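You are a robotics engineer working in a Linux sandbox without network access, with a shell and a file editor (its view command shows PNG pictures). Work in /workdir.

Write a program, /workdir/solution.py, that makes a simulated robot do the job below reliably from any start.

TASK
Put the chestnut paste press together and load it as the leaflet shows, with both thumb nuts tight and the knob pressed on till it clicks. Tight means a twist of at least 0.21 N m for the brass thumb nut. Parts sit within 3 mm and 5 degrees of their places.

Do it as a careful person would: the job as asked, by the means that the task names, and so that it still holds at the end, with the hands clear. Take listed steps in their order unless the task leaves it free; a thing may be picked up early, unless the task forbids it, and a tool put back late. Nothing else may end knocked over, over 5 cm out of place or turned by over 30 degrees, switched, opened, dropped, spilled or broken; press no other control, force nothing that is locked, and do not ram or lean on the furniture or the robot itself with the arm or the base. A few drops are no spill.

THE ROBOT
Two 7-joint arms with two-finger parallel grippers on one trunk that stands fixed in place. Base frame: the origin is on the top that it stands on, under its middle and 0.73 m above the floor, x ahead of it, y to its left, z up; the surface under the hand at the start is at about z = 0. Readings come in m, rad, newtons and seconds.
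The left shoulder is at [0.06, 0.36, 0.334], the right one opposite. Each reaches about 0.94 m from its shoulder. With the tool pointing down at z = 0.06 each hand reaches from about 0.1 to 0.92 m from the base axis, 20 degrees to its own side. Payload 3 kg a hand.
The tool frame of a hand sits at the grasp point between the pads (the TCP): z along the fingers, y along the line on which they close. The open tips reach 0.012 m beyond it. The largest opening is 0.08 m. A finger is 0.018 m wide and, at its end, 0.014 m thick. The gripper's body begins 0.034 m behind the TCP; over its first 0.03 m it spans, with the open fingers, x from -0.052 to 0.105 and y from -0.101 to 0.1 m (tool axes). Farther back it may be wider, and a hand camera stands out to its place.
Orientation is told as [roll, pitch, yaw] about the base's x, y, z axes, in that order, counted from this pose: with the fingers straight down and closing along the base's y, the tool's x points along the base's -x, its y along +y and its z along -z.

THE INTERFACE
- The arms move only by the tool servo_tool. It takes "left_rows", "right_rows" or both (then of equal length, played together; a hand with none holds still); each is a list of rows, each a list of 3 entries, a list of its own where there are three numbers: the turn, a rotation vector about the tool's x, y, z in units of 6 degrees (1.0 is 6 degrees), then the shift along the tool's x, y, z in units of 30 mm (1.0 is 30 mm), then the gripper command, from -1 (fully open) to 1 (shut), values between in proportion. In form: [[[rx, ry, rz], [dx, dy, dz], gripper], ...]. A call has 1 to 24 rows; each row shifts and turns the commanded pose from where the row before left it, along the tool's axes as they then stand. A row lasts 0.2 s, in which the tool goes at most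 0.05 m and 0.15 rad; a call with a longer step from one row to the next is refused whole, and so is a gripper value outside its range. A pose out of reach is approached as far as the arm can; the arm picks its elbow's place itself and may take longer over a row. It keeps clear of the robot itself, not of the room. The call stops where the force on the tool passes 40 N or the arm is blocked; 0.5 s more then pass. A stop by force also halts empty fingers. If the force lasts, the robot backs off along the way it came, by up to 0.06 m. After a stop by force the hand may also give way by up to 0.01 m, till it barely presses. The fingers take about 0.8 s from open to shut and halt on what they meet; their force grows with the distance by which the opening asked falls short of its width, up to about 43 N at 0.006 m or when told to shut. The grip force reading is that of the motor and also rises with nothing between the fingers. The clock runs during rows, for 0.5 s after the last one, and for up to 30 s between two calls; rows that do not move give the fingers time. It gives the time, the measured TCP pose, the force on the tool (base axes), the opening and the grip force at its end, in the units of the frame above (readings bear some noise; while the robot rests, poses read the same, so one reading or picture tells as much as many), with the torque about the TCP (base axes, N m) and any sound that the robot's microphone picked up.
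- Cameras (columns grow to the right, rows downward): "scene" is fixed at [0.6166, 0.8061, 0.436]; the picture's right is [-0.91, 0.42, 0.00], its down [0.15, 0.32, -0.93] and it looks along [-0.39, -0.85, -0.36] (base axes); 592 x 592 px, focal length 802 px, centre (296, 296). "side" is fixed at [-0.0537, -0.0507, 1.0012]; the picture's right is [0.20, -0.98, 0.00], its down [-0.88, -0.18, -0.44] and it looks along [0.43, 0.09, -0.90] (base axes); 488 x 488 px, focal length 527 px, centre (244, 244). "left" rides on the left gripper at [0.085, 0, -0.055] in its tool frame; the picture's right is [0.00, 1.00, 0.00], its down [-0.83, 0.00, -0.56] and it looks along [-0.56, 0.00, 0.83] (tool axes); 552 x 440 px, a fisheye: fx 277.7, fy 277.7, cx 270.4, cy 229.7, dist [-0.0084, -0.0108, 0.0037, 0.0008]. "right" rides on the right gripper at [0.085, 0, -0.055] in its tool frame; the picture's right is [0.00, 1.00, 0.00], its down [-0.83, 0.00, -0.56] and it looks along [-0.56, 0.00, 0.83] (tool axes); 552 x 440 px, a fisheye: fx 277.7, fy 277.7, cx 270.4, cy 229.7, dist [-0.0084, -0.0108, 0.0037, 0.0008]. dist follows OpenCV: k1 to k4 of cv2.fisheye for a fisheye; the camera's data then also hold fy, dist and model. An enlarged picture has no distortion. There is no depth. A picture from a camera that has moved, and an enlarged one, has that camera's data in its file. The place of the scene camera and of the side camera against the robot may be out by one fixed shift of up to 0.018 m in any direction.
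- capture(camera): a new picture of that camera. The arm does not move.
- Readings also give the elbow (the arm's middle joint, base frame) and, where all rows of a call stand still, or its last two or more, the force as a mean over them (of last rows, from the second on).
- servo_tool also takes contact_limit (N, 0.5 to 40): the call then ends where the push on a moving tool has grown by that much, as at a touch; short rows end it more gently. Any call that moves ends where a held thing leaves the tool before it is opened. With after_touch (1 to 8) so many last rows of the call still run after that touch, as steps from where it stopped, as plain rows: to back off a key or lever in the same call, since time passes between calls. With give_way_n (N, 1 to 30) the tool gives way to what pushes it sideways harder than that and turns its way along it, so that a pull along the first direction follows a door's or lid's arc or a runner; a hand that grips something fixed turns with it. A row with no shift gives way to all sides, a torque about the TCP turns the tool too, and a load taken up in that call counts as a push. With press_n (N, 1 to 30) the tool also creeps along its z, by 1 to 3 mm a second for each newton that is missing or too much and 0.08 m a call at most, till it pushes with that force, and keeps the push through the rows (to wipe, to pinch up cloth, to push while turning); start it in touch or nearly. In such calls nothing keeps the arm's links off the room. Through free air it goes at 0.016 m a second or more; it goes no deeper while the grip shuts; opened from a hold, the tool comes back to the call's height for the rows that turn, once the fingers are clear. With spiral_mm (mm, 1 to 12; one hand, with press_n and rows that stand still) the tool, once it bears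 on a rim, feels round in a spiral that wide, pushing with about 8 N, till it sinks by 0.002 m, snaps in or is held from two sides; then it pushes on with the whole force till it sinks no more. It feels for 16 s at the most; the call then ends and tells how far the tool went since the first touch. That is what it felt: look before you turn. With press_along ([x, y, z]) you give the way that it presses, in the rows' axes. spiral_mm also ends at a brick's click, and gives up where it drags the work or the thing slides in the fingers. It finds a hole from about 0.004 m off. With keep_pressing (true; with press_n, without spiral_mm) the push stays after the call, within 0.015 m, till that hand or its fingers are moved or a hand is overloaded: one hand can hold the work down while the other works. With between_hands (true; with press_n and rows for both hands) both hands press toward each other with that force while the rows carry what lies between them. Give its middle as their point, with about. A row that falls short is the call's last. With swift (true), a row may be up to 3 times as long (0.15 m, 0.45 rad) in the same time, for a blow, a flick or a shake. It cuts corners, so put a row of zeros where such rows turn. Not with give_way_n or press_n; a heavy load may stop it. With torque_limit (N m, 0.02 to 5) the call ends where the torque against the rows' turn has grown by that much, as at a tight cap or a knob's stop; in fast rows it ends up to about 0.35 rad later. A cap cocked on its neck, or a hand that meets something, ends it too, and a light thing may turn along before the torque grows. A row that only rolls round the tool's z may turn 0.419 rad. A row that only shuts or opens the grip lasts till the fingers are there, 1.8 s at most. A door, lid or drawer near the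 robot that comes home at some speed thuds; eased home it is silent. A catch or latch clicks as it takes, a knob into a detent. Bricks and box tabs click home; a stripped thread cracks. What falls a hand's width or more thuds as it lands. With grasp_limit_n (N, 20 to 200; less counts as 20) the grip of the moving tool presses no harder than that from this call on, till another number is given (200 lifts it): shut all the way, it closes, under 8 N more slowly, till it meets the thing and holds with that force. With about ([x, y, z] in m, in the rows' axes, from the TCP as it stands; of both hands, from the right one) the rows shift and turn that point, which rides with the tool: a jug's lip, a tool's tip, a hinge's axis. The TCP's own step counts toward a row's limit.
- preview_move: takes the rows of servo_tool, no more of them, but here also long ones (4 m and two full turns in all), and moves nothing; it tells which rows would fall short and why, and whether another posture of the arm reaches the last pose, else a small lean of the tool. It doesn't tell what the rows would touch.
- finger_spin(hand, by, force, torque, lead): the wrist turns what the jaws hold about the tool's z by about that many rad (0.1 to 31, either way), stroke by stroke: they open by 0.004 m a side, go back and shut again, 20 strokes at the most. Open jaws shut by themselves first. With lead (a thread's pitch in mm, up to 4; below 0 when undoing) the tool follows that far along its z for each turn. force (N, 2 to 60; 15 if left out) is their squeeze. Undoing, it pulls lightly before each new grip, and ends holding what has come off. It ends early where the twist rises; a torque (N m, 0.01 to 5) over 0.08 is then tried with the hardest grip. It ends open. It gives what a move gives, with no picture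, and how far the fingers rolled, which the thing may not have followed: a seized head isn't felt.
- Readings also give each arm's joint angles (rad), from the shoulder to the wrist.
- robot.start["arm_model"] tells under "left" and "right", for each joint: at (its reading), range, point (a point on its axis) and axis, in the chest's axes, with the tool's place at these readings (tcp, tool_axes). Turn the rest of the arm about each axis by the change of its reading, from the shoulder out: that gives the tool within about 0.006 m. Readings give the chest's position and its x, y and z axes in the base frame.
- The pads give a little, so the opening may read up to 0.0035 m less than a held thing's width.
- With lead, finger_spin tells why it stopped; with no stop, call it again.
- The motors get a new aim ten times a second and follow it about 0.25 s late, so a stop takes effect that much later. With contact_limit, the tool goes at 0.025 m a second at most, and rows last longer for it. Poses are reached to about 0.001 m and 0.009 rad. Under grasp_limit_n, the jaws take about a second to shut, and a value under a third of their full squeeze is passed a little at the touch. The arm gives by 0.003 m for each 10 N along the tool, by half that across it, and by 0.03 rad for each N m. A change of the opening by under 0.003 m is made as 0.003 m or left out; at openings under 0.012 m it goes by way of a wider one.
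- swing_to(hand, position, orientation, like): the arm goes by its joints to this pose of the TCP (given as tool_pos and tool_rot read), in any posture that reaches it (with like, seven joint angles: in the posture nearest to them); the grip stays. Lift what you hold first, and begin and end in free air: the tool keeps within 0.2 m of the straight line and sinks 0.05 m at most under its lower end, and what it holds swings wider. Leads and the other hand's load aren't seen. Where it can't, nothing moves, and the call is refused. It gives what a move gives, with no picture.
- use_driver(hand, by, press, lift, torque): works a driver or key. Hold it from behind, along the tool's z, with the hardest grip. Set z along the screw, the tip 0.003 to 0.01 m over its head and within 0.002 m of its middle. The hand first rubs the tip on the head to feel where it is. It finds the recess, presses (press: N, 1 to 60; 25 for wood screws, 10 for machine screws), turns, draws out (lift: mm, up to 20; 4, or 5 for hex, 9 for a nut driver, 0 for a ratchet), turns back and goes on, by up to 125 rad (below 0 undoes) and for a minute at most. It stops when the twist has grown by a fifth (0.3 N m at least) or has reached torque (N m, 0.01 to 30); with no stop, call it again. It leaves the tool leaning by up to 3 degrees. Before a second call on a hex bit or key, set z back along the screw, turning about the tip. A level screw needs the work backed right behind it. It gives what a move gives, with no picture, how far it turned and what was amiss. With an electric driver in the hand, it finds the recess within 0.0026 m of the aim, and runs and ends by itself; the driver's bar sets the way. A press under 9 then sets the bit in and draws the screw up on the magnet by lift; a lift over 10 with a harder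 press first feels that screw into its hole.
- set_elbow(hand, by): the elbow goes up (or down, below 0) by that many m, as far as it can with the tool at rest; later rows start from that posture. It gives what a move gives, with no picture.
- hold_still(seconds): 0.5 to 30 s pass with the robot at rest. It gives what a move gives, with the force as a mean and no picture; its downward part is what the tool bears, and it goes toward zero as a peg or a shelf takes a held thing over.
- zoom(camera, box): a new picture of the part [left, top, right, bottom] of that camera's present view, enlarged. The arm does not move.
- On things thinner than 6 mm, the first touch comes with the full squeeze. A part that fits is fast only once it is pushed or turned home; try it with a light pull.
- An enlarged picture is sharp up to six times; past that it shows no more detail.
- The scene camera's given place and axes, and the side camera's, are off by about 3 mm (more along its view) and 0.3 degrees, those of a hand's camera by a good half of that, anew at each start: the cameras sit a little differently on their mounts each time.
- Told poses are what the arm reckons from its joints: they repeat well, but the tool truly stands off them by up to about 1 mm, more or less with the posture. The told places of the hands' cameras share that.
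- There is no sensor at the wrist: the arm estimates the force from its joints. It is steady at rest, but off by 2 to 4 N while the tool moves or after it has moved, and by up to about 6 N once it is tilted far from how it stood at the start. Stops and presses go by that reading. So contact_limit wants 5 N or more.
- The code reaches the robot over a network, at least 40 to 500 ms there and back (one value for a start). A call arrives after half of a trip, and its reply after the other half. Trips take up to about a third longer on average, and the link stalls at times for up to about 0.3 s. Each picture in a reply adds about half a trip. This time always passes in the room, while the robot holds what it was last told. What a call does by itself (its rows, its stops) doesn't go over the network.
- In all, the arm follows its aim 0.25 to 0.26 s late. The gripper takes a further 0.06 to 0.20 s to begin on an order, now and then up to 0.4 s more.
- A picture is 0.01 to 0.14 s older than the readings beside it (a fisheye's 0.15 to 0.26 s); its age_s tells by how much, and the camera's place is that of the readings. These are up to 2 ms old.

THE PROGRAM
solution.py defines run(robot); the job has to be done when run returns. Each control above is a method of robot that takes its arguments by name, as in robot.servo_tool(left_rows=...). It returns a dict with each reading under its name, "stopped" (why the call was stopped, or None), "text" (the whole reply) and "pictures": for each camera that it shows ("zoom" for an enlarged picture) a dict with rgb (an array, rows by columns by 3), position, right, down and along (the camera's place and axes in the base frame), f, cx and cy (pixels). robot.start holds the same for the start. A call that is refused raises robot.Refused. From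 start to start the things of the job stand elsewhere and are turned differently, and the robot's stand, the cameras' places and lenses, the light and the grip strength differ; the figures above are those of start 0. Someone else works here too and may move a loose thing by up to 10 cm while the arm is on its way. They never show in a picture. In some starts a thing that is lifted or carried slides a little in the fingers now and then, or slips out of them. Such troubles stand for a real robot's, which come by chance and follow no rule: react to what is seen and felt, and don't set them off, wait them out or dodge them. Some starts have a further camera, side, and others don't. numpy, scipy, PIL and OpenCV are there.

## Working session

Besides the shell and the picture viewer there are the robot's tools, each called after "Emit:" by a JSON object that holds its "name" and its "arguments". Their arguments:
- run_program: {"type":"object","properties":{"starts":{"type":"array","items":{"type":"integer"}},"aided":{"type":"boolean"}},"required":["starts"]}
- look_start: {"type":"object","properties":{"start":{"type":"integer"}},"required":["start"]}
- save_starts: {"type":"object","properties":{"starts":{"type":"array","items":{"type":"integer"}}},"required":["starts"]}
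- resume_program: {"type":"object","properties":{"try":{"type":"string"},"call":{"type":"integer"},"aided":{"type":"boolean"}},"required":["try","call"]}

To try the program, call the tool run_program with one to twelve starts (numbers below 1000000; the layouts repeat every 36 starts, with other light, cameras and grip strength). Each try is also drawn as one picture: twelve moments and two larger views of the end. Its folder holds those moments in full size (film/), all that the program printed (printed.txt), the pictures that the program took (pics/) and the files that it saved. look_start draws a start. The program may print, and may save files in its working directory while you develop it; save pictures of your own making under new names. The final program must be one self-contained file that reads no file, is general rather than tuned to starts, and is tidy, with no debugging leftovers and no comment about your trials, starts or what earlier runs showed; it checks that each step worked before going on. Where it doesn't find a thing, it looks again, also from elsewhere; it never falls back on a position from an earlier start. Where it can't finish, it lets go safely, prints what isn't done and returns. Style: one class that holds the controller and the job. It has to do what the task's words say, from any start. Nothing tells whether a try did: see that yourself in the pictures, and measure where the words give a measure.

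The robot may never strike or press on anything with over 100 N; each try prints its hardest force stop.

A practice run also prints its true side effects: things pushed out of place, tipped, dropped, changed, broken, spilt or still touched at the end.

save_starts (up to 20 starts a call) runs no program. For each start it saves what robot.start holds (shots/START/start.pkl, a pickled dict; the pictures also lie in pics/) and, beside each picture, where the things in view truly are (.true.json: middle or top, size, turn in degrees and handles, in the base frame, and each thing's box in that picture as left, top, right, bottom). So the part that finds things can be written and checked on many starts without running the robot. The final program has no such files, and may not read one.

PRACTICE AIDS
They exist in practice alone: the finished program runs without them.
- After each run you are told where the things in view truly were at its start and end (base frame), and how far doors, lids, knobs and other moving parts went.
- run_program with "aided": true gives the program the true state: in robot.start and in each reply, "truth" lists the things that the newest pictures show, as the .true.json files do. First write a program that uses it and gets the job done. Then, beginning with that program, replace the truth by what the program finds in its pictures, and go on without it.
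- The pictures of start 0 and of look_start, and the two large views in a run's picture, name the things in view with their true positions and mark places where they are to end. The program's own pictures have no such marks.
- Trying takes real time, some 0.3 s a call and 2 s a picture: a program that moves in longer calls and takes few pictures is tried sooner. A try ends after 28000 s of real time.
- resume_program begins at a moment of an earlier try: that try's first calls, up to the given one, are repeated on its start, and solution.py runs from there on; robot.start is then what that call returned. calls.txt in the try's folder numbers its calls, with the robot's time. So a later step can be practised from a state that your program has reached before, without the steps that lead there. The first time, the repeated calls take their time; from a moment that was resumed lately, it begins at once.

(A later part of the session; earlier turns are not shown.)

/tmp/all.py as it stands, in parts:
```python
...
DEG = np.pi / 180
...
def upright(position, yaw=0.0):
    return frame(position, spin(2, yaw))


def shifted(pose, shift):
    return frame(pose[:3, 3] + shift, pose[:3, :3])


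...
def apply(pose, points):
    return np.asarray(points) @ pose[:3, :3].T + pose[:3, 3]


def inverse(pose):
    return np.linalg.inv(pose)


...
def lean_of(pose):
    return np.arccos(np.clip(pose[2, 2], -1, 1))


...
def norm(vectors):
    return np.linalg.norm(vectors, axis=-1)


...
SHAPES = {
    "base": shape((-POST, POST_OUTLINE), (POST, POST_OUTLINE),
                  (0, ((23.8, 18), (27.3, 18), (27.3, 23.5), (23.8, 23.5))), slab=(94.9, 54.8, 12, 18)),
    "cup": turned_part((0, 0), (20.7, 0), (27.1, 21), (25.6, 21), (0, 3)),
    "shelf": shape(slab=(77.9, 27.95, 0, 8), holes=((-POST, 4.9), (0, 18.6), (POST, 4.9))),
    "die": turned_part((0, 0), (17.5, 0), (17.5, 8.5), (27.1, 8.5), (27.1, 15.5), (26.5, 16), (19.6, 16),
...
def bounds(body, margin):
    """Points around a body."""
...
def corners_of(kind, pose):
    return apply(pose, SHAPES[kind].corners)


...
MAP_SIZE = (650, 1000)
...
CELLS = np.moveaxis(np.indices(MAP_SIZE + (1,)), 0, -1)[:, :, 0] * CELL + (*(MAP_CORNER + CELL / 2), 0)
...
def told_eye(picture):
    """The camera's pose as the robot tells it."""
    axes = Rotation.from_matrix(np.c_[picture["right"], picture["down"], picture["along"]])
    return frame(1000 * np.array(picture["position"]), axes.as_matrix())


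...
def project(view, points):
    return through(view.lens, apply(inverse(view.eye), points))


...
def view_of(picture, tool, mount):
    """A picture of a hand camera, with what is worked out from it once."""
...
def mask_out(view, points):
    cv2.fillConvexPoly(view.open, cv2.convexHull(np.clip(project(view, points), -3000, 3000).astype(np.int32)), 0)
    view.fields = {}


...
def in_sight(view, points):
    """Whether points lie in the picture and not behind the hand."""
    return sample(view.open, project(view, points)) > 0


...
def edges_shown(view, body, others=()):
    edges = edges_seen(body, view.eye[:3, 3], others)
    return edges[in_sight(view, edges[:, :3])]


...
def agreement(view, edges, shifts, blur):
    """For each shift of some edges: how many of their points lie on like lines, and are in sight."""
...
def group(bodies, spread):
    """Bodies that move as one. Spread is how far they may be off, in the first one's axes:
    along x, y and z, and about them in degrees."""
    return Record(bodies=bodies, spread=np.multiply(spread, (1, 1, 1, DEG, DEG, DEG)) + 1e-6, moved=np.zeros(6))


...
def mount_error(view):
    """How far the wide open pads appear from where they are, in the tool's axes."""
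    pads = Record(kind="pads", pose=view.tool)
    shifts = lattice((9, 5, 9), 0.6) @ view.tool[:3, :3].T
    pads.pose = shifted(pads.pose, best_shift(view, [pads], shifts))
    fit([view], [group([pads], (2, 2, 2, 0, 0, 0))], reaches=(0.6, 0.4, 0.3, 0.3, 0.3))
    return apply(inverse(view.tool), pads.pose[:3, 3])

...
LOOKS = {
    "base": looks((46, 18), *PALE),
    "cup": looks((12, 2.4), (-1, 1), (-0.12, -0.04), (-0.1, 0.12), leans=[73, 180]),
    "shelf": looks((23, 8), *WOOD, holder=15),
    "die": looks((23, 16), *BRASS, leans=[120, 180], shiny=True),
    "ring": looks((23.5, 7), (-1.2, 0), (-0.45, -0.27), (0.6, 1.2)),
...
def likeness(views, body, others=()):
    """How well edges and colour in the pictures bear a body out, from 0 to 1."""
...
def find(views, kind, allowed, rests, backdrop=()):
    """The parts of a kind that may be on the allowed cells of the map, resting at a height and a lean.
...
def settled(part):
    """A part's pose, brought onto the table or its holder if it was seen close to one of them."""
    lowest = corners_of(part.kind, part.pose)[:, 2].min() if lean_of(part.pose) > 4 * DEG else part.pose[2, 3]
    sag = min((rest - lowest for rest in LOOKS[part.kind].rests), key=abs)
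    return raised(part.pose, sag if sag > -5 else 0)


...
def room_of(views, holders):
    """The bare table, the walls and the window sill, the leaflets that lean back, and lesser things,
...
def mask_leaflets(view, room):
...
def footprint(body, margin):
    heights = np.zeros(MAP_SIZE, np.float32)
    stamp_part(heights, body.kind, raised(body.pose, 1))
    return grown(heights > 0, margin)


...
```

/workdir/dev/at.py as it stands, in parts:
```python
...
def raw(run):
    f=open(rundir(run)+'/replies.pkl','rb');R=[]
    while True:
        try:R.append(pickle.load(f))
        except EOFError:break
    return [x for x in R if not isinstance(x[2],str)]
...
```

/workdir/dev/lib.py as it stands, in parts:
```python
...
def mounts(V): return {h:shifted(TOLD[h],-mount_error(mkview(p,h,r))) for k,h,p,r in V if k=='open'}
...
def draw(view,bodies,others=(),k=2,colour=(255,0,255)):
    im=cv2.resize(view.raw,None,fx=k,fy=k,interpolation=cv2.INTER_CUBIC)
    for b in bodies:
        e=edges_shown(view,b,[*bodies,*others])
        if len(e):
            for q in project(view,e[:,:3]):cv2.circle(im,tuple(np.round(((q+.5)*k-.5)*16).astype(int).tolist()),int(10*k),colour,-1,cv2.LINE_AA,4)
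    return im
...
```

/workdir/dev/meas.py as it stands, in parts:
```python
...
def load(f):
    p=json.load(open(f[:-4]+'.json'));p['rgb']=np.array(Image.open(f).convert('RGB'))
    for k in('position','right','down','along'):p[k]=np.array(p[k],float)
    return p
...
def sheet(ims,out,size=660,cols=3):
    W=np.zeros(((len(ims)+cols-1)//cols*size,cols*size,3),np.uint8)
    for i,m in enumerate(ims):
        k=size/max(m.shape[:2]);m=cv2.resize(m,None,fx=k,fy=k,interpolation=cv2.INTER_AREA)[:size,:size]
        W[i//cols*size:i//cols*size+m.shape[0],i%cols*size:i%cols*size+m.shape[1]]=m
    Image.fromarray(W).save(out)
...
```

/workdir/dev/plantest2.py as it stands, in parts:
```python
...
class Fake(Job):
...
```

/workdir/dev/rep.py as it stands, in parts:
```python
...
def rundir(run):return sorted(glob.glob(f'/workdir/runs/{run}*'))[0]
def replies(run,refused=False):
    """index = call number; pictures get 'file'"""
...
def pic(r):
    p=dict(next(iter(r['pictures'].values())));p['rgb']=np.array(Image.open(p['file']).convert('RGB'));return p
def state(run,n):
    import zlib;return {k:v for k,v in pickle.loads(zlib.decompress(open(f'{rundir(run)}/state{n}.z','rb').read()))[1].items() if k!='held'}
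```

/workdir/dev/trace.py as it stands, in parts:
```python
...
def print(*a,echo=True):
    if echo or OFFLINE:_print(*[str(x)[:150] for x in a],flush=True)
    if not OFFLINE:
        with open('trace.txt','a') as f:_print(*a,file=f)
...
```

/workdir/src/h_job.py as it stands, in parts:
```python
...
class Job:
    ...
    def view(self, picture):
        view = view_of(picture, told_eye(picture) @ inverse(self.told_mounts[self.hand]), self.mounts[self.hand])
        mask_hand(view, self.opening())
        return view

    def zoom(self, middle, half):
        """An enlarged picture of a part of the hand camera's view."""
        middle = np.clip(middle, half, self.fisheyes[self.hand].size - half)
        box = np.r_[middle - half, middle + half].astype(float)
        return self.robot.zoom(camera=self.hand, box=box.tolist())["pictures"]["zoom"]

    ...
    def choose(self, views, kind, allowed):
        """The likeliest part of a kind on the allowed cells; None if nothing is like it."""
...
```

```bash
cd /workdir && cat dev/rep.py dev/lib.py dev/fallcases.py; ls runs/053_start52/pics | tail -8; tail -150 runs/053_start52/calls.txt | awk '{printf "%s:%s ", $1,$4}'; cat runs/053_start52/pics/$(ls runs/053_start52/pics | grep json | tail -1)
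```

```text
import pickle,glob,cv2,numpy as np
from PIL import Image
def rundir(run):return sorted(glob.glob(f'/workdir/runs/{run}*'))[0]
def replies(run,refused=False):
    """index = call number; pictures get 'file'"""
    d=rundir(run);f=open(d+'/replies.pkl','rb');out=[]
    while True:
        try:out.append(pickle.load(f))
        except EOFError:break
    fs=[x for x in sorted(glob.glob(d+'/pics/*.png'),key=lambda x:int(x.split('/')[-1].split('_')[0])) if '/000_' not in x]
    for n,k,r in out[1:]:
        if isinstance(r,dict):
            for p in r['pictures'].values():p['file']=fs.pop(0)
    for k,p in out[0][2]['pictures'].items():p['file']=f'{d}/pics/000_{k}.png'
    return out if refused else [x for x in out if not isinstance(x[2],str)]
def pic(r):
    p=dict(next(iter(r['pictures'].values())));p['rgb']=np.array(Image.open(p['file']).convert('RGB'));return p
def state(run,n):
    import zlib;return {k:v for k,v in pickle.loads(zlib.decompress(open(f'{rundir(run)}/state{n}.z','rb').read()))[1].items() if k!='held'}
import pickle,sys,time,os,json,glob
_src=''.join(open('/workdir/src/'+f).read()+'\n' for f in sorted(os.listdir('/workdir/src')) if f.endswith('.py') and f<'h')
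exec(compile(_src,'/tmp/all.py','exec'));open('/tmp/all.py','w').write(_src)
from PIL import Image
np.set_printoptions(suppress=True,precision=2,linewidth=170)
NAMES={'press base':'base','catch cup':'cup','barrel shelf':'shelf','perforated die':'die','red seal ring':'ring','clear barrel':'barrel','chestnut paste roll':'paste','piston':'piston','long sleeve':'sleeve','top bar':'bar','guide bush':'bush','brass thumb nut':'nut','round knob':'knob'}
def tpose(t):
    k=NAMES[t['name']];c=np.array(t['centre'])*1000
    return upright((c[0],c[1],(c[2]-SHAPES[k].height/2+t['foot_top_z'][0]*1000)/2),t['yaw']*DEG)
_a=34.2*DEG;_M=np.array([[0,1,0],[-np.cos(_a),0,-np.sin(_a)],[-np.sin(_a),0,np.cos(_a)]]).T
TOLD={'left':frame((85.8,-.75,-55.3),_M),'right':frame((84.65,-.75,-55.3),_M)}
def mkview(p,h,r,mount=None):
    v=view_of(p,told_eye(p)@inverse(TOLD[h]),TOLD[h] if mount is None else mount[h]);v.hand=h;v.raw=p['rgb']
    if mount is not None:mask_hand(v,r[h+'_opening']*1000)
    return v
def mounts(V): return {h:shifted(TOLD[h],-mount_error(mkview(p,h,r))) for k,h,p,r in V if k=='open'}
def survey(st):
    V=pickle.load(open(f'/workdir/runs/008_start{st}/views.pkl','rb'));T=[]
    for k,h,p,r in V:
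        for t in r['truth']:
            if not any(u['name']==t['name'] and norm(np.subtract(u['centre'],t['centre']))<.01 for u in T):T.append(t)
    return V,T
def draw(view,bodies,others=(),k=2,colour=(255,0,255)):
    im=cv2.resize(view.raw,None,fx=k,fy=k,interpolation=cv2.INTER_CUBIC)
    for b in bodies:
        e=edges_shown(view,b,[*bodies,*others])
        if len(e):
            for q in project(view,e[:,:3]):cv2.circle(im,tuple(np.round(((q+.5)*k-.5)*16).astype(int).tolist()),int(10*k),colour,-1,cv2.LINE_AA,4)
    return im
def sheet(ims,size=550,cols=3,out='/workdir/pics/a.png',tags=None):
    W=np.zeros(((len(ims)+cols-1)//cols*size,cols*size,3),np.uint8)
    for i,m in enumerate(ims):
        k=size/max(m.shape[:2]);m=cv2.resize(m,None,fx=k,fy=k,interpolation=cv2.INTER_AREA)[:size,:size].copy()
        if tags:cv2.putText(m,str(tags[i]),(4,14),0,.5,(255,255,0),1)
        W[i//cols*size:i//cols*size+m.shape[0],i%cols*size:i%cols*size+m.shape[1]]=m
    Image.fromarray(W).save(out)
def closeups(runs=('012','013','016','022')):
    M=mounts(survey(0)[0])
    for run in runs:
        for tag,h,p,s,tr in pickle.load(open(f'/workdir/runs/{run}_start0/shots.pkl','rb')):
            yield tag,mkview(p,h,s,M),[Record(kind=t['kind'],pose=t['pose'].copy()) for t in tr]
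def layout(st):
    T=[]
    for f in glob.glob(f'/workdir/shots/{st}/pics/*.true.json'):
        d=json.load(open(f));d=d if isinstance(d,list) else d.get('things',d)
        for t in d:
            if not any(u['name']==t['name'] and norm(np.subtract(u['centre'],t['centre']))<.01 for u in T):T.append(t)
    return T
from plantest3 import *
def case(kind,lean,seed):
    rng=np.random.default_rng(seed)
    st=rng.choice([3,4,5,6,7,8,9,10,12,14,17]);s=first(st);k=[x.kind for x in LEAFLET].index(kind)
    s.to_do=LEAFLET[k:];s.press=moved_press([s.press[0]]*(k+1),s.press[0].pose);s.loose=[p for p in s.loose if p.kind in[x.kind for x in s.to_do]]
    p=next(p for p in s.loose if p.kind==kind);x0=p.pose[:3,3]*(1,1,0)
    H=np.maximum(s.room.heights,robot_heights())
    for q in s.loose+s.press:
        if q is not p:stamp_part(H,q.kind,q.pose)
    while True:
        p.pose=shifted(resting(kind,lean*DEG,rng.uniform(0,6.28)),x0+np.r_[rng.normal(0,60,2),0])
        if not H[cell_of(corners_of(kind,p.pose))].any():break
    return s,LEAFLET[k],p
if __name__=='__main__':
    ims=[]
    for kind,lean in [('sleeve',90),('piston',100),('barrel',90),('paste',90)]:
        r=[]
        for seed in range(30):
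            s,step,p=case(kind,lean,seed);t=time.time();pl=s.plan(step,p);r.append('%.0f'%pl.cost+('/%.0fs'%(time.time()-t) if pl.cost>40 else ''))
            if pl.cost==np.inf:
                H=np.maximum(s.room.heights,robot_heights())
                for q in s.loose+s.press:stamp_part(H,q.kind,q.pose)
                im=cv2.applyColorMap((np.sqrt(np.clip(H,0,300)/300)*255).astype(np.uint8),cv2.COLORMAP_TURBO)[...,::-1].copy()
                im[footprint(p,0)]=255
                i,j=cell_of(p.pose[:3,3]);ims.append(cv2.resize(im[i-80:i+80,j-80:j+80][::-1,::-1].copy(),(320,320),interpolation=0))
        print(kind,r,flush=True)
    sheet(ims,320,4)
955_right.json
955_right.png
956_zoom.json
956_zoom.png
959_right.json
959_right.png
960_zoom.json
960_zoom.png
758:swing_to 759:servo_tool 760:capture 761:zoom 762:swing_to 763:servo_tool 764:capture 765:zoom 766:swing_to 767:swing_to 768:servo_tool 769:swing_to 770:servo_tool 771:capture 772:zoom 773:swing_to 774:servo_tool 775:capture 776:zoom 777:swing_to 778:servo_tool 779:capture 780:zoom 781:swing_to 782:swing_to 783:swing_to 784:servo_tool 785:swing_to 786:swing_to 787:servo_tool 788:preview_move 789:zoom 790:servo_tool 791:swing_to 792:servo_tool 793:swing_to 794:servo_tool 795:capture 796:zoom 797:swing_to 798:servo_tool 799:capture 800:zoom 801:swing_to 802:servo_tool 803:capture 804:zoom 805:swing_to 806:swing_to 807:servo_tool 808:swing_to 809:servo_tool 810:capture 811:zoom 812:swing_to 813:servo_tool 814:capture 815:zoom 816:swing_to 817:servo_tool 818:capture 819:zoom 820:servo_tool 821:swing_to 822:servo_tool 823:capture 824:zoom 825:swing_to 826:servo_tool 827:capture 828:zoom 829:swing_to 830:servo_tool 831:capture 832:zoom 833:swing_to 834:swing_to 835:servo_tool 836:swing_to 837:servo_tool 838:capture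 839:zoom 840:swing_to 841:servo_tool 842:capture 843:zoom 844:swing_to 845:servo_tool 846:capture 847:zoom 848:servo_tool 849:servo_tool 850:swing_to 851:servo_tool 852:capture 853:zoom 854:swing_to 855:servo_tool 856:capture 857:zoom 858:swing_to 859:servo_tool 860:capture 861:zoom 862:swing_to 863:swing_to 864:servo_tool 865:swing_to 866:servo_tool 867:capture 868:zoom 869:swing_to 870:servo_tool 871:capture 872:zoom 873:swing_to 874:servo_tool 875:capture 876:zoom 877:servo_tool 878:swing_to 879:servo_tool 880:capture 881:zoom 882:swing_to 883:servo_tool 884:capture 885:zoom 886:swing_to 887:servo_tool 888:capture 889:zoom 890:swing_to 891:swing_to 892:servo_tool 893:swing_to 894:servo_tool 895:capture 896:zoom 897:swing_to 898:servo_tool 899:capture 900:zoom 901:swing_to 902:servo_tool 903:capture 904:zoom 905:servo_tool 906:swing_to 907:swing_to {"position": [0.3796, -0.0604, 0.4501], "right": [-0.5028, 0.8644, -0.0], "down": [0.8443, 0.4912, 0.2141], "along": [0.1851, 0.1076, -0.9768], "f": 345.1, "cx": 277.0, "cy": 404.8, "age_s": 0.19}
```

```bash
cd /workdir && ls runs/053_start52/pics | grep png | tr '\n' ' ' | sed 's/.png//g; s/_zoom/z/g; s/_right/R/g; s/_left/L/g'; echo; cat runs/053_start52/pics/959_right.json; cat runs/053_start52/pics/000_left.json
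```

```text
000L 000R 000_scene 000_side 011z 012L 013z 016L 017z 021L 022z 030z 031R 032z 036R 037z 041R 042z 050z 053z 071R 072z 075R 076z 080R 081z 088L 089z 093L 094z 097L 098z 109z 112z 124z 137z 140z 156R 157z 160R 161z 165R 166z 173L 174z 177L 178z 181L 182z 192z 196z 204z 207z 218z 226z 229z 238z 241z 256z 263z 266z 274R 275z 278R 279z 282R 283z 290L 291z 294L 295z 298L 299z 306z 309z 317z 321z 331z 344z 347z 355z 359z 369z 376z 379z 388z 391z 401z 409z 412z 426z 429z 441z 448z 451z 460z 463z 474z 480z 484z 492z 495z 506z 514z 517z 525z 528z 540z 550z 553z 561z 564z 582z 589z 600L 601z 604L 605z 608L 609z 616R 617z 620R 621z 624R 625z 637z 640z 655L 656z 659L 660z 664L 665z 672R 673z 676R 677z 680R 681z 693z 696z 707z 720L 721z 724L 725z 728L 729z 735R 736z 739R 740z 743R 744z 749R 750z 753R 754z 757R 758z 764L 765z 768L 769z 772L 773z 780L 781z 784L 785z 788L 789z 795R 796z 799R 800z 803R 804z 809R 810z 813R 814z 817R 818z 824L 825z 828L 829z 832L 833z 843z 849R 850z 853R 854z 857R 858z 864L 865z 868L 869z 872L 873z 878L 879z 882L 883z 886L 887z 893R 894z 897R 898z 901R 902z 907R 908z 911R 912z 915R 916z 923L 924z 927L 928z 931L 932z 936L 937z 940L 941z 944L 945z 951R 952z 955R 956z 959R 960z 
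{"position": [0.3796, -0.0604, 0.4501], "right": [-0.5027, 0.8645, -0.0], "down": [0.8444, 0.4911, 0.2141], "along": [0.1851, 0.1076, -0.9768], "f": 277.7, "cx": 270.4, "cy": 229.7, "fy": 277.7, "dist": [-0.0084, -0.0108, 0.0037, 0.0008], "model": "fisheye", "age_s": 0.183}{"position": [0.4091, 0.446, 0.3175], "right": [0.0008, 1.0, 0.0003], "down": [0.8274, -0.0009, 0.5616], "along": [0.5616, -0.0002, -0.8274], "f": 277.7, "cx": 270.4, "cy": 229.7, "fy": 277.7, "dist": [-0.0084, -0.0108, 0.0037, 0.0008], "model": "fisheye", "age_s": 0.239}
```

```bash
cd /workdir && cat > dev/frompics.py <<'EOF'
from plantest3 import *
def ppic(run,n):
    f=glob.glob(f'{rundir(run)}/pics/{n:03d}_*.png')[0];p=json.load(open(f[:-3]+'json'));p['rgb']=np.array(Image.open(f).convert('RGB'));return p,f.split('_')[-1][:-4]
def pjob(run):
    s=Fake(1);s.told_mounts=TOLD;s.mounts={};s.backdrop=[]
    N=sorted(int(f.split('/')[-1].split('_')[0]) for f in glob.glob(rundir(run)+'/pics/*zoom.png'))
    for h,n in(('left',N[0]),('right',N[4])):
        p,_=ppic(run,n);s.mounts[h]=shifted(TOLD[h],-mount_error(view_of(p,told_eye(p)@inverse(TOLD[h]),TOLD[h])))
    return s
def pviews(s,run,a,b):
    wide=[];close=[];s.w=80
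    for f in sorted(glob.glob(rundir(run)+'/pics/*t.png')):
        n=int(f.split('/')[-1].split('_')[0])
        if a<=n<=b:
            for L,k in((wide,n),(close,n+1)):
                p,h=ppic(run,k);s.hand=h if h!='zoom' else s.hand;v=s.view(p);v.raw=p['rgb'];L.append(v)
    return wide,close
def crops(views,point,bodies=(),half=45,k=4):
    ims=[]
    for v in views:
        if in_sight(v,np.array([point],float))[0]:
            u=project(v,np.array(point,float));im=draw(v,list(bodies),k=k);im=cv2.getRectSubPix(im,(2*half*k,2*half*k),tuple((u+.5)*k-.5));ims.append(im)
    return ims
EOF
dev/py <<'EOF'
from frompics import *
run='053_start52';s=pjob(run)
w0,c0=pviews(s,run,600,625);w,c=pviews(s,run,720,773)
for v in c0:
    for k,xy in(('bush',(197,-280)),('nut',(261,-48)),('nut',(335,-55)),('knob',(583,-130))):mask_out(v,bounds(Record(kind=k,pose=upright((*xy,0))),12))
s.room=room_of(w,np.zeros(MAP_SIZE,bool))
for v in c:mask_leaflets(v,s.room)
F=find(c,'bush',s.room.within,[(0,l*DEG) for l in(0,62,90,180)],c0)
for p in sorted(F,key=lambda p:-p.likeness)[:8]:print(apply(p.pose,(0,0,9)),round(lean_of(p.pose)/DEG),round(p.likeness,2),round(likeness(c,p),2))
b=min(F,key=lambda p:norm(apply(p.pose,(0,0,9))-(360,-121,15))-10*p.likeness)
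sheet(crops(c,(360,-121,15),[b]),330,4)
EOF
```

```text
[705.99 481.71  12.05] 61 0.52 0.52
[ 360.23 -119.32   14.16] 91 0.49 0.49
[334.1  -55.18   7.35] 0 0.46 0.46
[-139.65 -597.66   12.65] 63 0.42 0.42
[-149.95 -611.05   15.87] 82 0.39 0.39
[262.69 -46.34   7.33] 0 0.36 0.36
[333.42 -53.37   9.93] 152 0.33 0.33
[-143.04 -592.38    8.21] 170 0.32 0.32
```

View /workdir/pics/a.png

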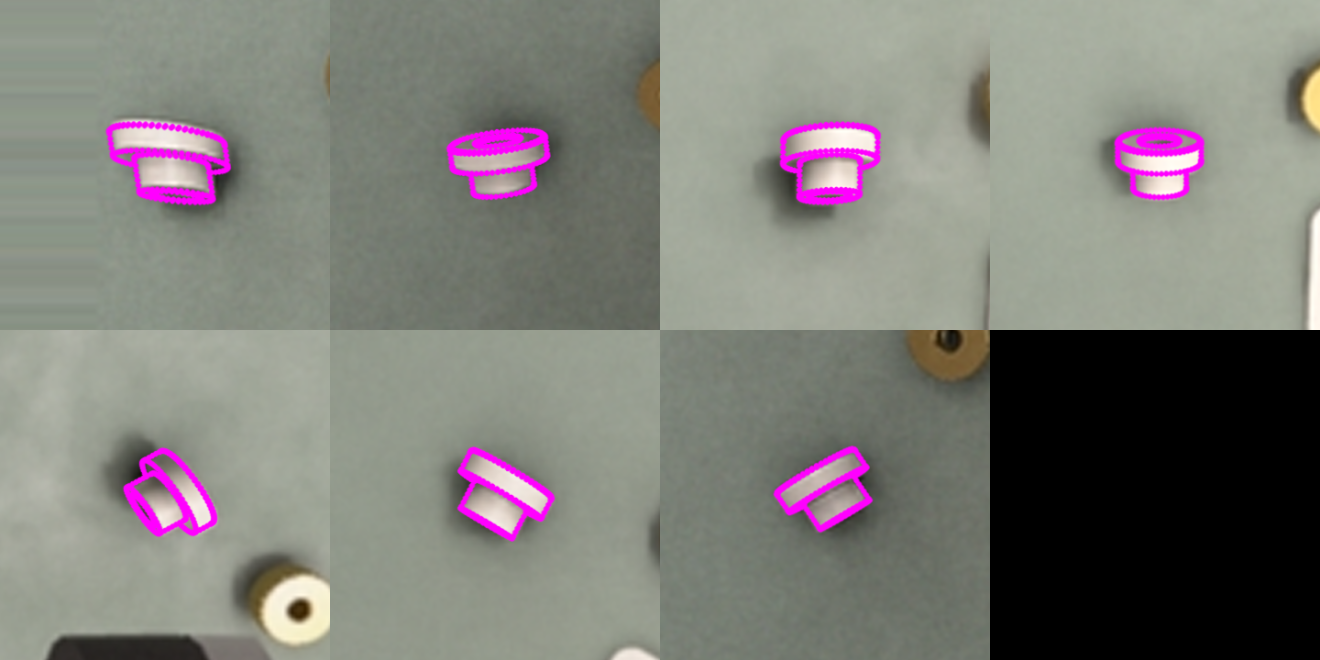

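```bash
cd /workdir && cat > dev/fallset.py <<'EOF'
# recorded surveys with a fallen part + truth
from frompics import *
from rep import replies,pic
import re
def surveys(run):
    out=[]
    for l in open(rundir(run)+'/trace.txt'):
        if 'SURVEY' in l:out.append(int(l.split()[0][1:]))
    return out
def sviews(run,n,s,R):
    wide=[];close=[];T={}
    prev=max([k for k in surveys(run) if k<n],default=0)
    for i in range(prev+1,n+1):
        if R[i][0]=='capture':
            s.hand=R[i][1]['camera'];s.w=80
            for L,j in((wide,i),(close,i+1)):
                p=pic(R[j][2]);v=s.view(p);v.raw=p['rgb'];L.append(v)
                for t in R[j][2].get('truth') or []:
                    if t['name'] in NAMES:T[NAMES[t['name']],tuple(np.round(np.array(t['centre'])*50))]=t
    return wide,close,[(k[0],t) for k,t in T.items()]
if __name__=='__main__':
  for d in sorted(sum((glob.glob(f'/workdir/runs/{a}*') for a in sys.argv[1:]),[])):
    run=d.split('/')[-1];R=raw(run);last=None;S=surveys(run)
    for a,n in zip([0]+S,S):
        T={}
        for x in R[a+1:n+1]:
            if x[0]=='capture':
                for t in x[2].get('truth') or []:
                    if t['name'] in NAMES and t['tilt']>4:T[NAMES[t['name']]]=(np.round(np.array(t['centre'])*1000).astype(int).tolist(),t['tilt'])
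        if T and T!=last:print(run,n,T)
        last=T
EOF
python3 dev/fallset.py 048 049 050 052 054 2>&1 | cut -c1-170; dev/py <<'EOF'
from plantest3 import *
R=raw('054_start52');print([t for t in R[264][2]['truth'] if 'shelf' in t['name']])
EOF
```

```text
048_start39 476 {'paste': ([234, 259, 18], 90)}
048_start39 582 {'paste': ([236, -37, 18], 180)}
048_start39 672 {'paste': ([306, 286, 109], 180)}
048_start39 913 {'paste': ([306, 286, 109], 180), 'bar': ([236, 566, 20], 7)}
048_start39 1014 {'paste': ([306, 286, 109], 180)}
048_start39 1105 {'paste': ([306, 286, 109], 180), 'bush': ([155, -104, 9], 180)}
048_start39 1162 {'paste': ([306, 286, 109], 180), 'bush': ([275, 3, 15], 90)}
048_start39 1217 {'paste': ([306, 286, 109], 180)}
048_start40 235 {'barrel': ([291, -94, 25], 90)}
048_start40 1476 {'knob': ([662, -258, 19], 97)}
048_start41 560 {'sleeve': ([412, 3, 8], 90)}
048_start43 394 {'piston': ([161, -94, 12], 101)}
048_start43 1376 {'knob': ([397, -340, 17], 60)}
049_start15 636 {'nut': ([217, -4, 7], 180)}
049_start38 35 {'paste': ([464, -138, 21], 13)}
050_start44 83 {'cup': ([4, 148, 10], 180)}
050_start44 210 {'cup': ([6, 142, 10], 180)}
050_start44 284 {'cup': ([11, 142, 10], 180)}
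050_start44 358 {'cup': ([12, 137, 10], 180)}
050_start44 432 {'cup': ([21, 143, 10], 180)}
050_start44 504 {'cup': ([19, 143, 10], 180)}
050_start45 405 {'ring': ([507, -175, 4], 180)}
050_start46 81 {'cup': ([469, -273, 10], 180)}
050_start46 124 {'cup': ([464, -274, 10], 180)}
050_start46 199 {'cup': ([465, -276, 10], 180)}
050_start47 290 {'shelf': ([493, -78, 4], 180)}
052_start48 443 {'piston': ([241, -141, 12], 101)}
052_start48 890 {'bush': ([403, -153, 13], 63)}
052_start48 1313 {'knob': ([295, -306, 13], 180)}
052_start48 1466 {'knob': ([364, -59, 19], 97)}
052_start48 1693 {'knob': ([368, -60, 19], 97)}
052_start48 1913 {'knob': ([417, -91, 19], 97)}
052_start50 443 {'piston': ([207, -255, 12], 101)}
052_start50 503 {'piston': ([315, -279, 12], 101)}
052_start50 936 {'sleeve': ([261, 320, 8], 90)}
052_start50 1233 {'sleeve': ([261, 318, 8], 90)}
052_start53 79 {'cup': ([406, -81, 10], 180)}
052_start53 724 {'piston': ([-1, -701, 12], 101)}
052_start53 1045 {'bar': ([238, 241, 32], 90)}
054_start52 186 {'shelf': ([196, 144, 14], 11)}
054_start55 469 {'barrel': ([308, -326, 24], 90)}
054_start55 557 {'barrel': ([478, -269, 25], 90)}
054_start55 1187 {'nut': ([250, -294, 7], 180)}
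054_start55 1240 {'nut': ([250, -266, 7], 180)}
[{'name': 'barrel shelf', 'centre': [0.196, 0.144, 0.014], 'size': [0.156, 0.056, 0.008], 'yaw': -109.0, 'tilt': 11, 'foot_top_z': [0.0, 0.027]}]
```

```bash
cd /workdir && cat >> dev/fallset.py <<'EOF'
CASES=[('048_start39',476,'paste'),('048_start39',913,'bar'),('048_start39',1105,'bush'),('048_start39',1162,'bush'),('048_start40',235,'barrel'),('048_start40',1476,'knob'),('048_start41',560,'sleeve'),('048_start43',394,'piston'),('048_start43',1376,'knob'),('049_start15',636,'nut'),('050_start44',83,'cup'),('050_start46',81,'cup'),('050_start47',290,'shelf'),('052_start48',890,'bush'),('052_start48',1313,'knob'),('052_start48',1466,'knob'),('052_start48',1913,'knob'),('052_start50',936,'sleeve'),('052_start53',724,'piston'),('052_start53',1045,'bar'),('054_start52',186,'shelf'),('054_start55',75,'cup'),('054_start55',469,'barrel'),('054_start55',557,'barrel'),('054_start55',620,'barrel'),('054_start55',1187,'nut'),('054_start55',1240,'nut')]
def loadcase(run,n,kind):
    s=at(run,n);R=replies(run);S=surveys(run);L=open(rundir(run)+'/trace.txt').read().split('\n')
    first=min(int(l.split()[0][1:]) for l in L if l.endswith('===== '+kind))
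    b=max(k for k in S if k<=first)
    s.backdrop=sviews(run,b,s,R)[1]
    for view,part in product(s.backdrop,state(run,b)['loose']):mask_out(view,bounds(part,12))
    w,c,T=sviews(run,n,s,R)
    for v in c+s.backdrop:mask_leaflets(v,s.room)
    U=[l for l in L if l[:1]=='#' and int(l.split()[0][1:])<n and ' u=' in l]
    drop=np.array(re.search(r'\[([^\]]*)\]',U[-1]).group(1).split(),float)[:2] if U else None
    t=max((t for k,t in T if k==kind),key=lambda t:t['tilt'])
    s.loose=[p for p in s.loose if p.kind!=kind];s.doubts=[]
    if not hasattr(s,'own_ground'):s.own_ground=np.ones(MAP_SIZE,bool)
    return s,c,drop,np.array(t['centre'])*1000,t['tilt']
def mid(p):return apply(p.pose,(0,0,SHAPES[p.kind].height/2))
EOF
dev/py <<'EOF'
from fallset import *
ims=[]
for run,n,kind in [('052_start48',1466,'knob'),('052_start50',936,'sleeve'),('052_start53',1045,'bar'),('054_start52',186,'shelf')]:
    s,c,drop,C,tilt=loadcase(run,n,kind)
    x=crops(c,C,[],half=70 if kind!='knob' else 35);ims+=(x+x+x+x)[:4];print(kind,len(c),len(x),drop,C)
sheet(ims,330,4)
EOF
```

```text
knob 12 6 [360.  -65.1] [364. -59.  19.]
sleeve 12 6 [365.3 270.7] [261. 320.   8.]
bar 12 6 [304.2 189.8] [238. 241.  32.]
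shelf 6 3 [275.4 367.4] [196. 144.  14.]
```

View /workdir/pics/a.png

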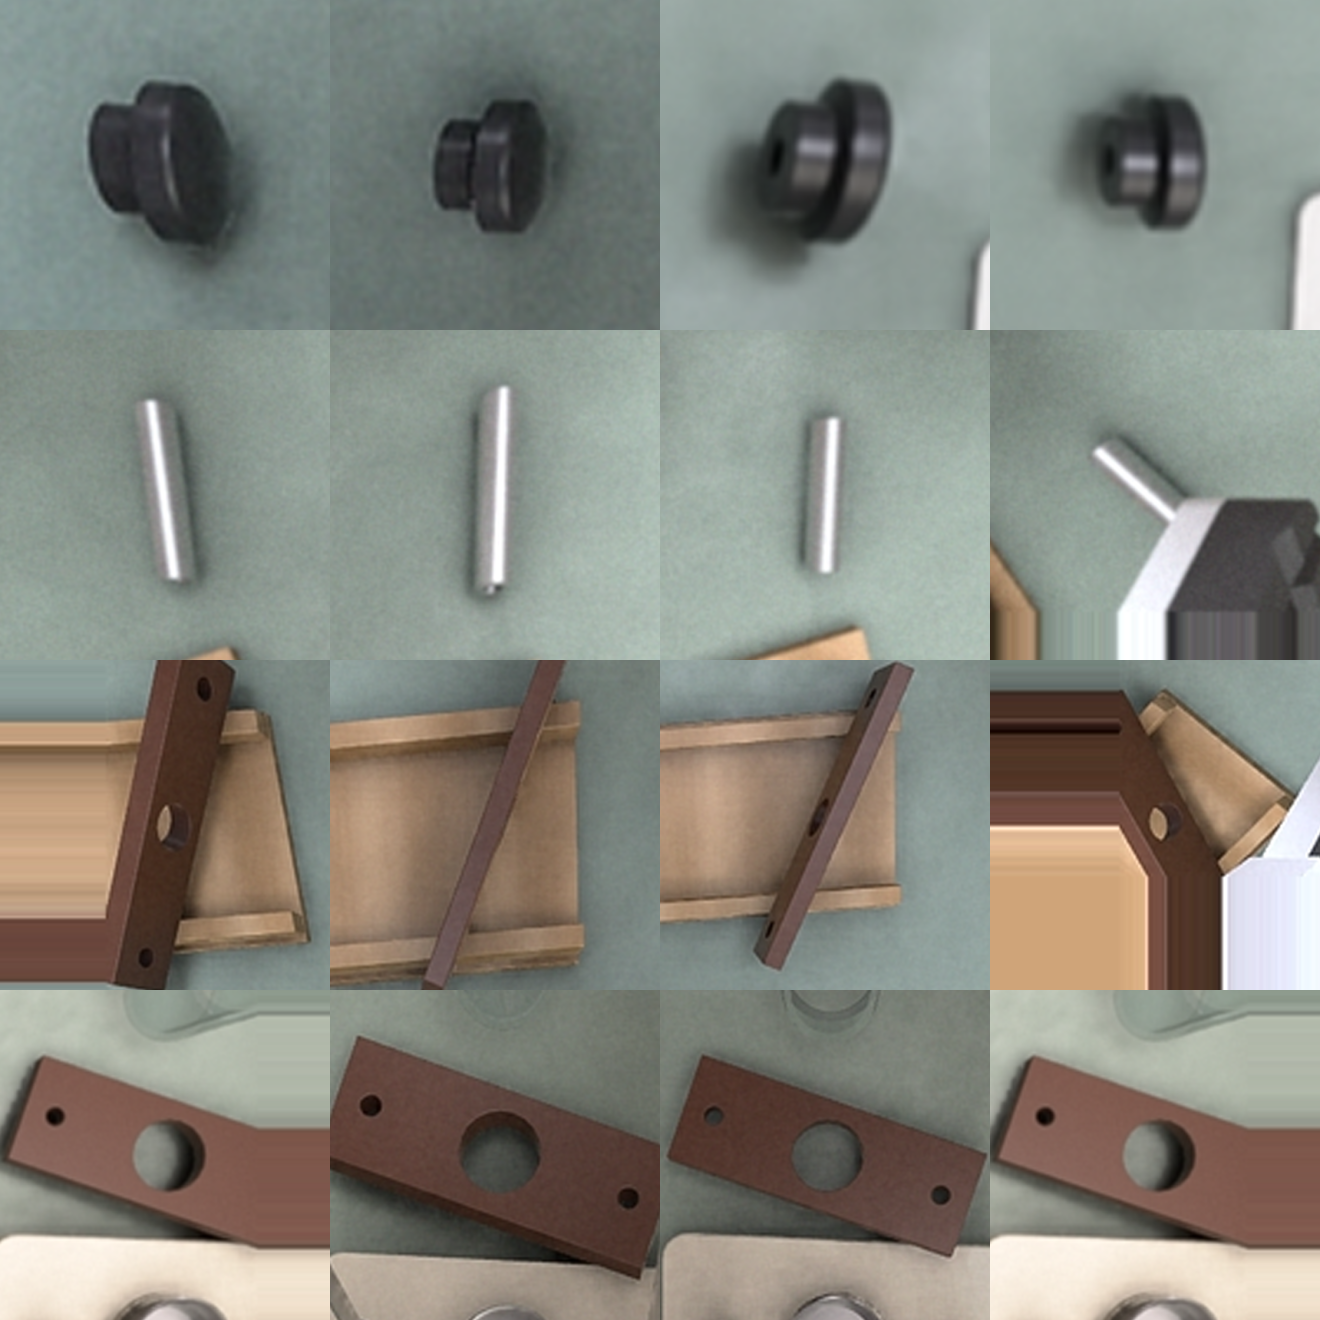

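```bash
cd /workdir && cat dev/par.sh; cat > dev/fallrun.py <<'EOF'
import sys;A=sys.argv[1:];sys.argv=sys.argv[:1]
from fallset import *
for i in map(int,A):
    run,n,kind=CASES[i];s,c,drop,C,tilt=loadcase(run,n,kind);t0=time.time()
    twins=[p for p in state(run,n)['loose'] if p.kind==kind and p.likeness>.6 and lean_of(p.pose)<.1 and norm(mid(p)-C)>30] if kind in('nut','sleeve') else []
    s.fallen={kind:[drop] if drop is not None else [C[:2]]}
    allowed=s.room.within&s.own_ground
    for other in s.loose+twins:allowed&=~footprint(other,0.7*(SHAPES[kind].slab or (0,SHAPES[kind].radius))[1])
    p=s.choose(c,kind,allowed)
    if p:p.pose=settled(p)
    print(i,run[1:3]+run[9:],kind,len(c),'d%.0f'%norm(s.fallen[kind][0]-C[:2]),'tilt',tilt,'->',*((round(lean_of(p.pose)/DEG),(mid(p)-C).round(0),'%.2f'%p.likeness) if p else [None]),'%.0fs'%(time.time()-t0),flush=True)
EOF
dev/par.sh fallrun.py "$(seq -s' ' 0 13)" "$(seq -s' ' 14 26)" | sort -n
```

```text
#!/bin/bash
export OMP_NUM_THREADS=1 OPENBLAS_NUM_THREADS=1
cd /workdir/dev; python3 $1 $2 > /tmp/a.txt 2>&1 & python3 $1 $3 > /tmp/b.txt 2>&1; wait; cat /tmp/a.txt /tmp/b.txt
0 4839 paste 6 d271 tilt 90 -> 89 [-1.  0.  1.] 0.64 6s
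1 4839 bar 6 d59 tilt 7 -> 0 [ -6.   3. -15.] 0.69 2s
2 4839 bush 6 d64 tilt 180 -> 179 [-1.  0.  0.] 0.74 30s
3 4839 bush 6 d11 tilt 90 -> 93 [-1.  0.  0.] 0.52 30s
4 4840 barrel 6 d34 tilt 90 -> 89 [-0.  1. -0.] 0.37 44s
5 4840 knob 6 d246 tilt 97 -> 0 [ 2.  1. -6.] 0.49 13s
6 4841 sleeve 6 d120 tilt 90 -> 91 [1. 1. 1.] 0.47 27s
7 4843 piston 6 d88 tilt 101 -> 102 [-1. -0.  1.] 0.52 20s
8 4843 knob 6 d36 tilt 60 -> 0 [ 2.  1. -4.] 0.53 16s
9 4915 nut 6 d184 tilt 180 -> 0 [0. 2. 0.] 0.73 3s
10 5044 cup 6 d69 tilt 180 -> 177 [1. 0. 2.] 0.71 28s
11 5046 cup 6 d100 tilt 180 -> 179 [-0.  1.  1.] 0.73 27s
12 5047 shelf 6 d49 tilt 180 -> 0 [-1.  1. -0.] 0.70 4s
13 5248 bush 6 d7 tilt 63 -> 63 [-1. -1. -0.] 0.72 29s
14 5248 knob 6 d158 tilt 180 -> 178 [-1.  0. -1.] 0.72 19s
15 5248 knob 12 d7 tilt 97 -> 0 [-0.  1. -6.] 0.59 35s
16 5248 knob 12 d3 tilt 97 -> 0 [ 1. -3. -6.] 0.69 35s
17 5250 sleeve 12 d115 tilt 90 -> 89 [ 0. -4.  2.] 0.36 64s
18 5253 piston 12 d325 tilt 101 -> 103 [-0.  1.  1.] 0.82 26s
19 5253 bar 12 d84 tilt 90 -> None 15s
20 5452 shelf 6 d237 tilt 11 -> 0 [  1.   1. -10.] 0.58 3s
21 5455 cup 6 d0 tilt 0 -> 0 [ 1. -0.  0.] 0.68 26s
22 5455 barrel 6 d359 tilt 90 -> 89 [-1.  1.  1.] 0.26 59s
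23 5455 barrel 12 d3 tilt 90 -> 94 [-472.  896.    1.] 0.29 84s
24 5455 barrel 12 d3 tilt 90 -> 94 [-472.  896.    1.] 0.30 83s
25 5455 nut 6 d309 tilt 180 -> 0 [0. 1. 0.] 0.71 5s
26 5455 nut 6 d27 tilt 180 -> 0 [0. 1. 0.] 0.72 5s
```

```bash
cd /workdir && dev/py <<'EOF'
from fallset import *
for run in('049_start15','054_start55'):
    R=raw(run);T=[x[2]['truth'] for x in R if x[2].get('truth')]
    print(run,[[ (t['centre'],t['tilt']) for t in TT if 'nut' in t['name']] for TT in T[-2:]])
def stats(views,b):
    tot=cnt=0
    for v in views:
        e=edges_shown(v,b)
        if len(e):tot+=agreement(v,e,np.zeros((1,3)),0)[0,0];cnt+=len(e)
    return tot,cnt
ims=[]
for i in(5,8,14,15,16,9,25,26,2,3,13,17,23):
    run,n,kind=CASES[i];s,c,drop,C,tilt=loadcase(run,n,kind)
    allowed=norm((CELLS-C)[...,:2])<14
    print(i,kind,tilt,end=': ')
    for lean in [0,*LOOKS[kind].leans]:
        F=find(c,kind,allowed,[(0,lean)],s.backdrop)
        if not F:continue
        p=max(F,key=lambda p:p.likeness);tot,cnt=stats(c,p)
        print(f"L{lean_of(p.pose)/DEG:.0f} dz{corners_of(kind,p.pose)[:,2].min():.1f} {p.likeness:.2f} {tot:.0f}/{cnt}",end=' | ')
        if i in(5,15,9,25):ims+=crops(c,C,[p],half=28)[:1]
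    print()
sheet(ims,300,4)
EOF
```

```text
049_start15 [[([0.395, -0.045, 0.109], 0), ([0.398, 0.015, 0.169], 0), ([0.394, -0.109, 0.169], 180)], [([0.395, -0.045, 0.109], 0), ([0.398, 0.015, 0.169], 0), ([0.394, -0.109, 0.169], 180)]]
054_start55 [[([0.278, 0.013, 0.109], 0), ([0.276, -0.047, 0.169], 180), ([0.278, 0.077, 0.169], 0)], [([0.278, 0.013, 0.109], 0), ([0.276, -0.047, 0.169], 180), ([0.278, 0.077, 0.169], 0)]]
5 knob 97: L0 dz-0.3 0.49 84/158 | L58 dz0.2 0.41 75/170 | L91 dz-3.3 0.20 62/182 | L173 dz-3.0 0.40 89/202 | 
8 knob 60: L0 dz-0.2 0.53 291/504 | L57 dz-3.9 0.42 234/524 | L99 dz-2.0 0.14 109/587 | L178 dz1.2 0.42 273/595 | 
14 knob 180: L0 dz-4.9 0.65 359/486 | L55 dz-1.3 0.41 226/510 | L85 dz-5.2 0.22 183/603 | L178 dz0.4 0.72 457/605 | 
15 knob 97: L0 dz1.1 0.59 684/1097 | L66 dz-1.2 0.38 473/1146 | L97 dz-0.9 0.43 661/1233 | L174 dz4.0 0.37 625/1300 | 
16 knob 97: L0 dz-0.5 0.69 841/1151 | L49 dz-0.7 0.58 692/1131 | L96 dz-0.4 0.47 685/1266 | L165 dz5.5 0.40 698/1330 | 
9 nut 180: L0 dz-3.6 0.73 620/798 | L85 dz-7.0 0.25 229/780 | L175 dz-1.3 0.66 532/754 | 
25 nut 180: L0 dz-3.2 0.71 445/601 | L84 dz-1.7 0.18 128/574 | L176 dz-1.3 0.64 381/562 | 
26 nut 180: L0 dz-3.5 0.72 457/603 | L89 dz1.9 0.13 144/615 | L176 dz-1.0 0.63 375/563 | 
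2 bush 180: L0 dz-2.5 0.67 603/878 | L67 dz-6.6 0.41 377/860 | L92 dz-0.6 0.23 216/882 | L179 dz-2.3 0.74 623/817 | 
3 bush 90: L0 dz0.6 0.29 292/904 | L74 dz-2.3 0.33 355/875 | L93 dz-3.3 0.52 445/832 | L172 dz-4.2 0.34 330/841 | 
13 bush 63: L0 dz-0.6 0.38 397/1041 | L63 dz0.4 0.72 714/973 | L98 dz-1.7 0.30 296/959 | L167 dz-0.8 0.33 357/992 | 
17 sleeve 90: L89 dz-2.9 0.36 579/1386 | 
23 barrel 90: L0 dz-0.5 0.11 262/2327 | L90 dz1.5 0.25 587/2287 | 
```

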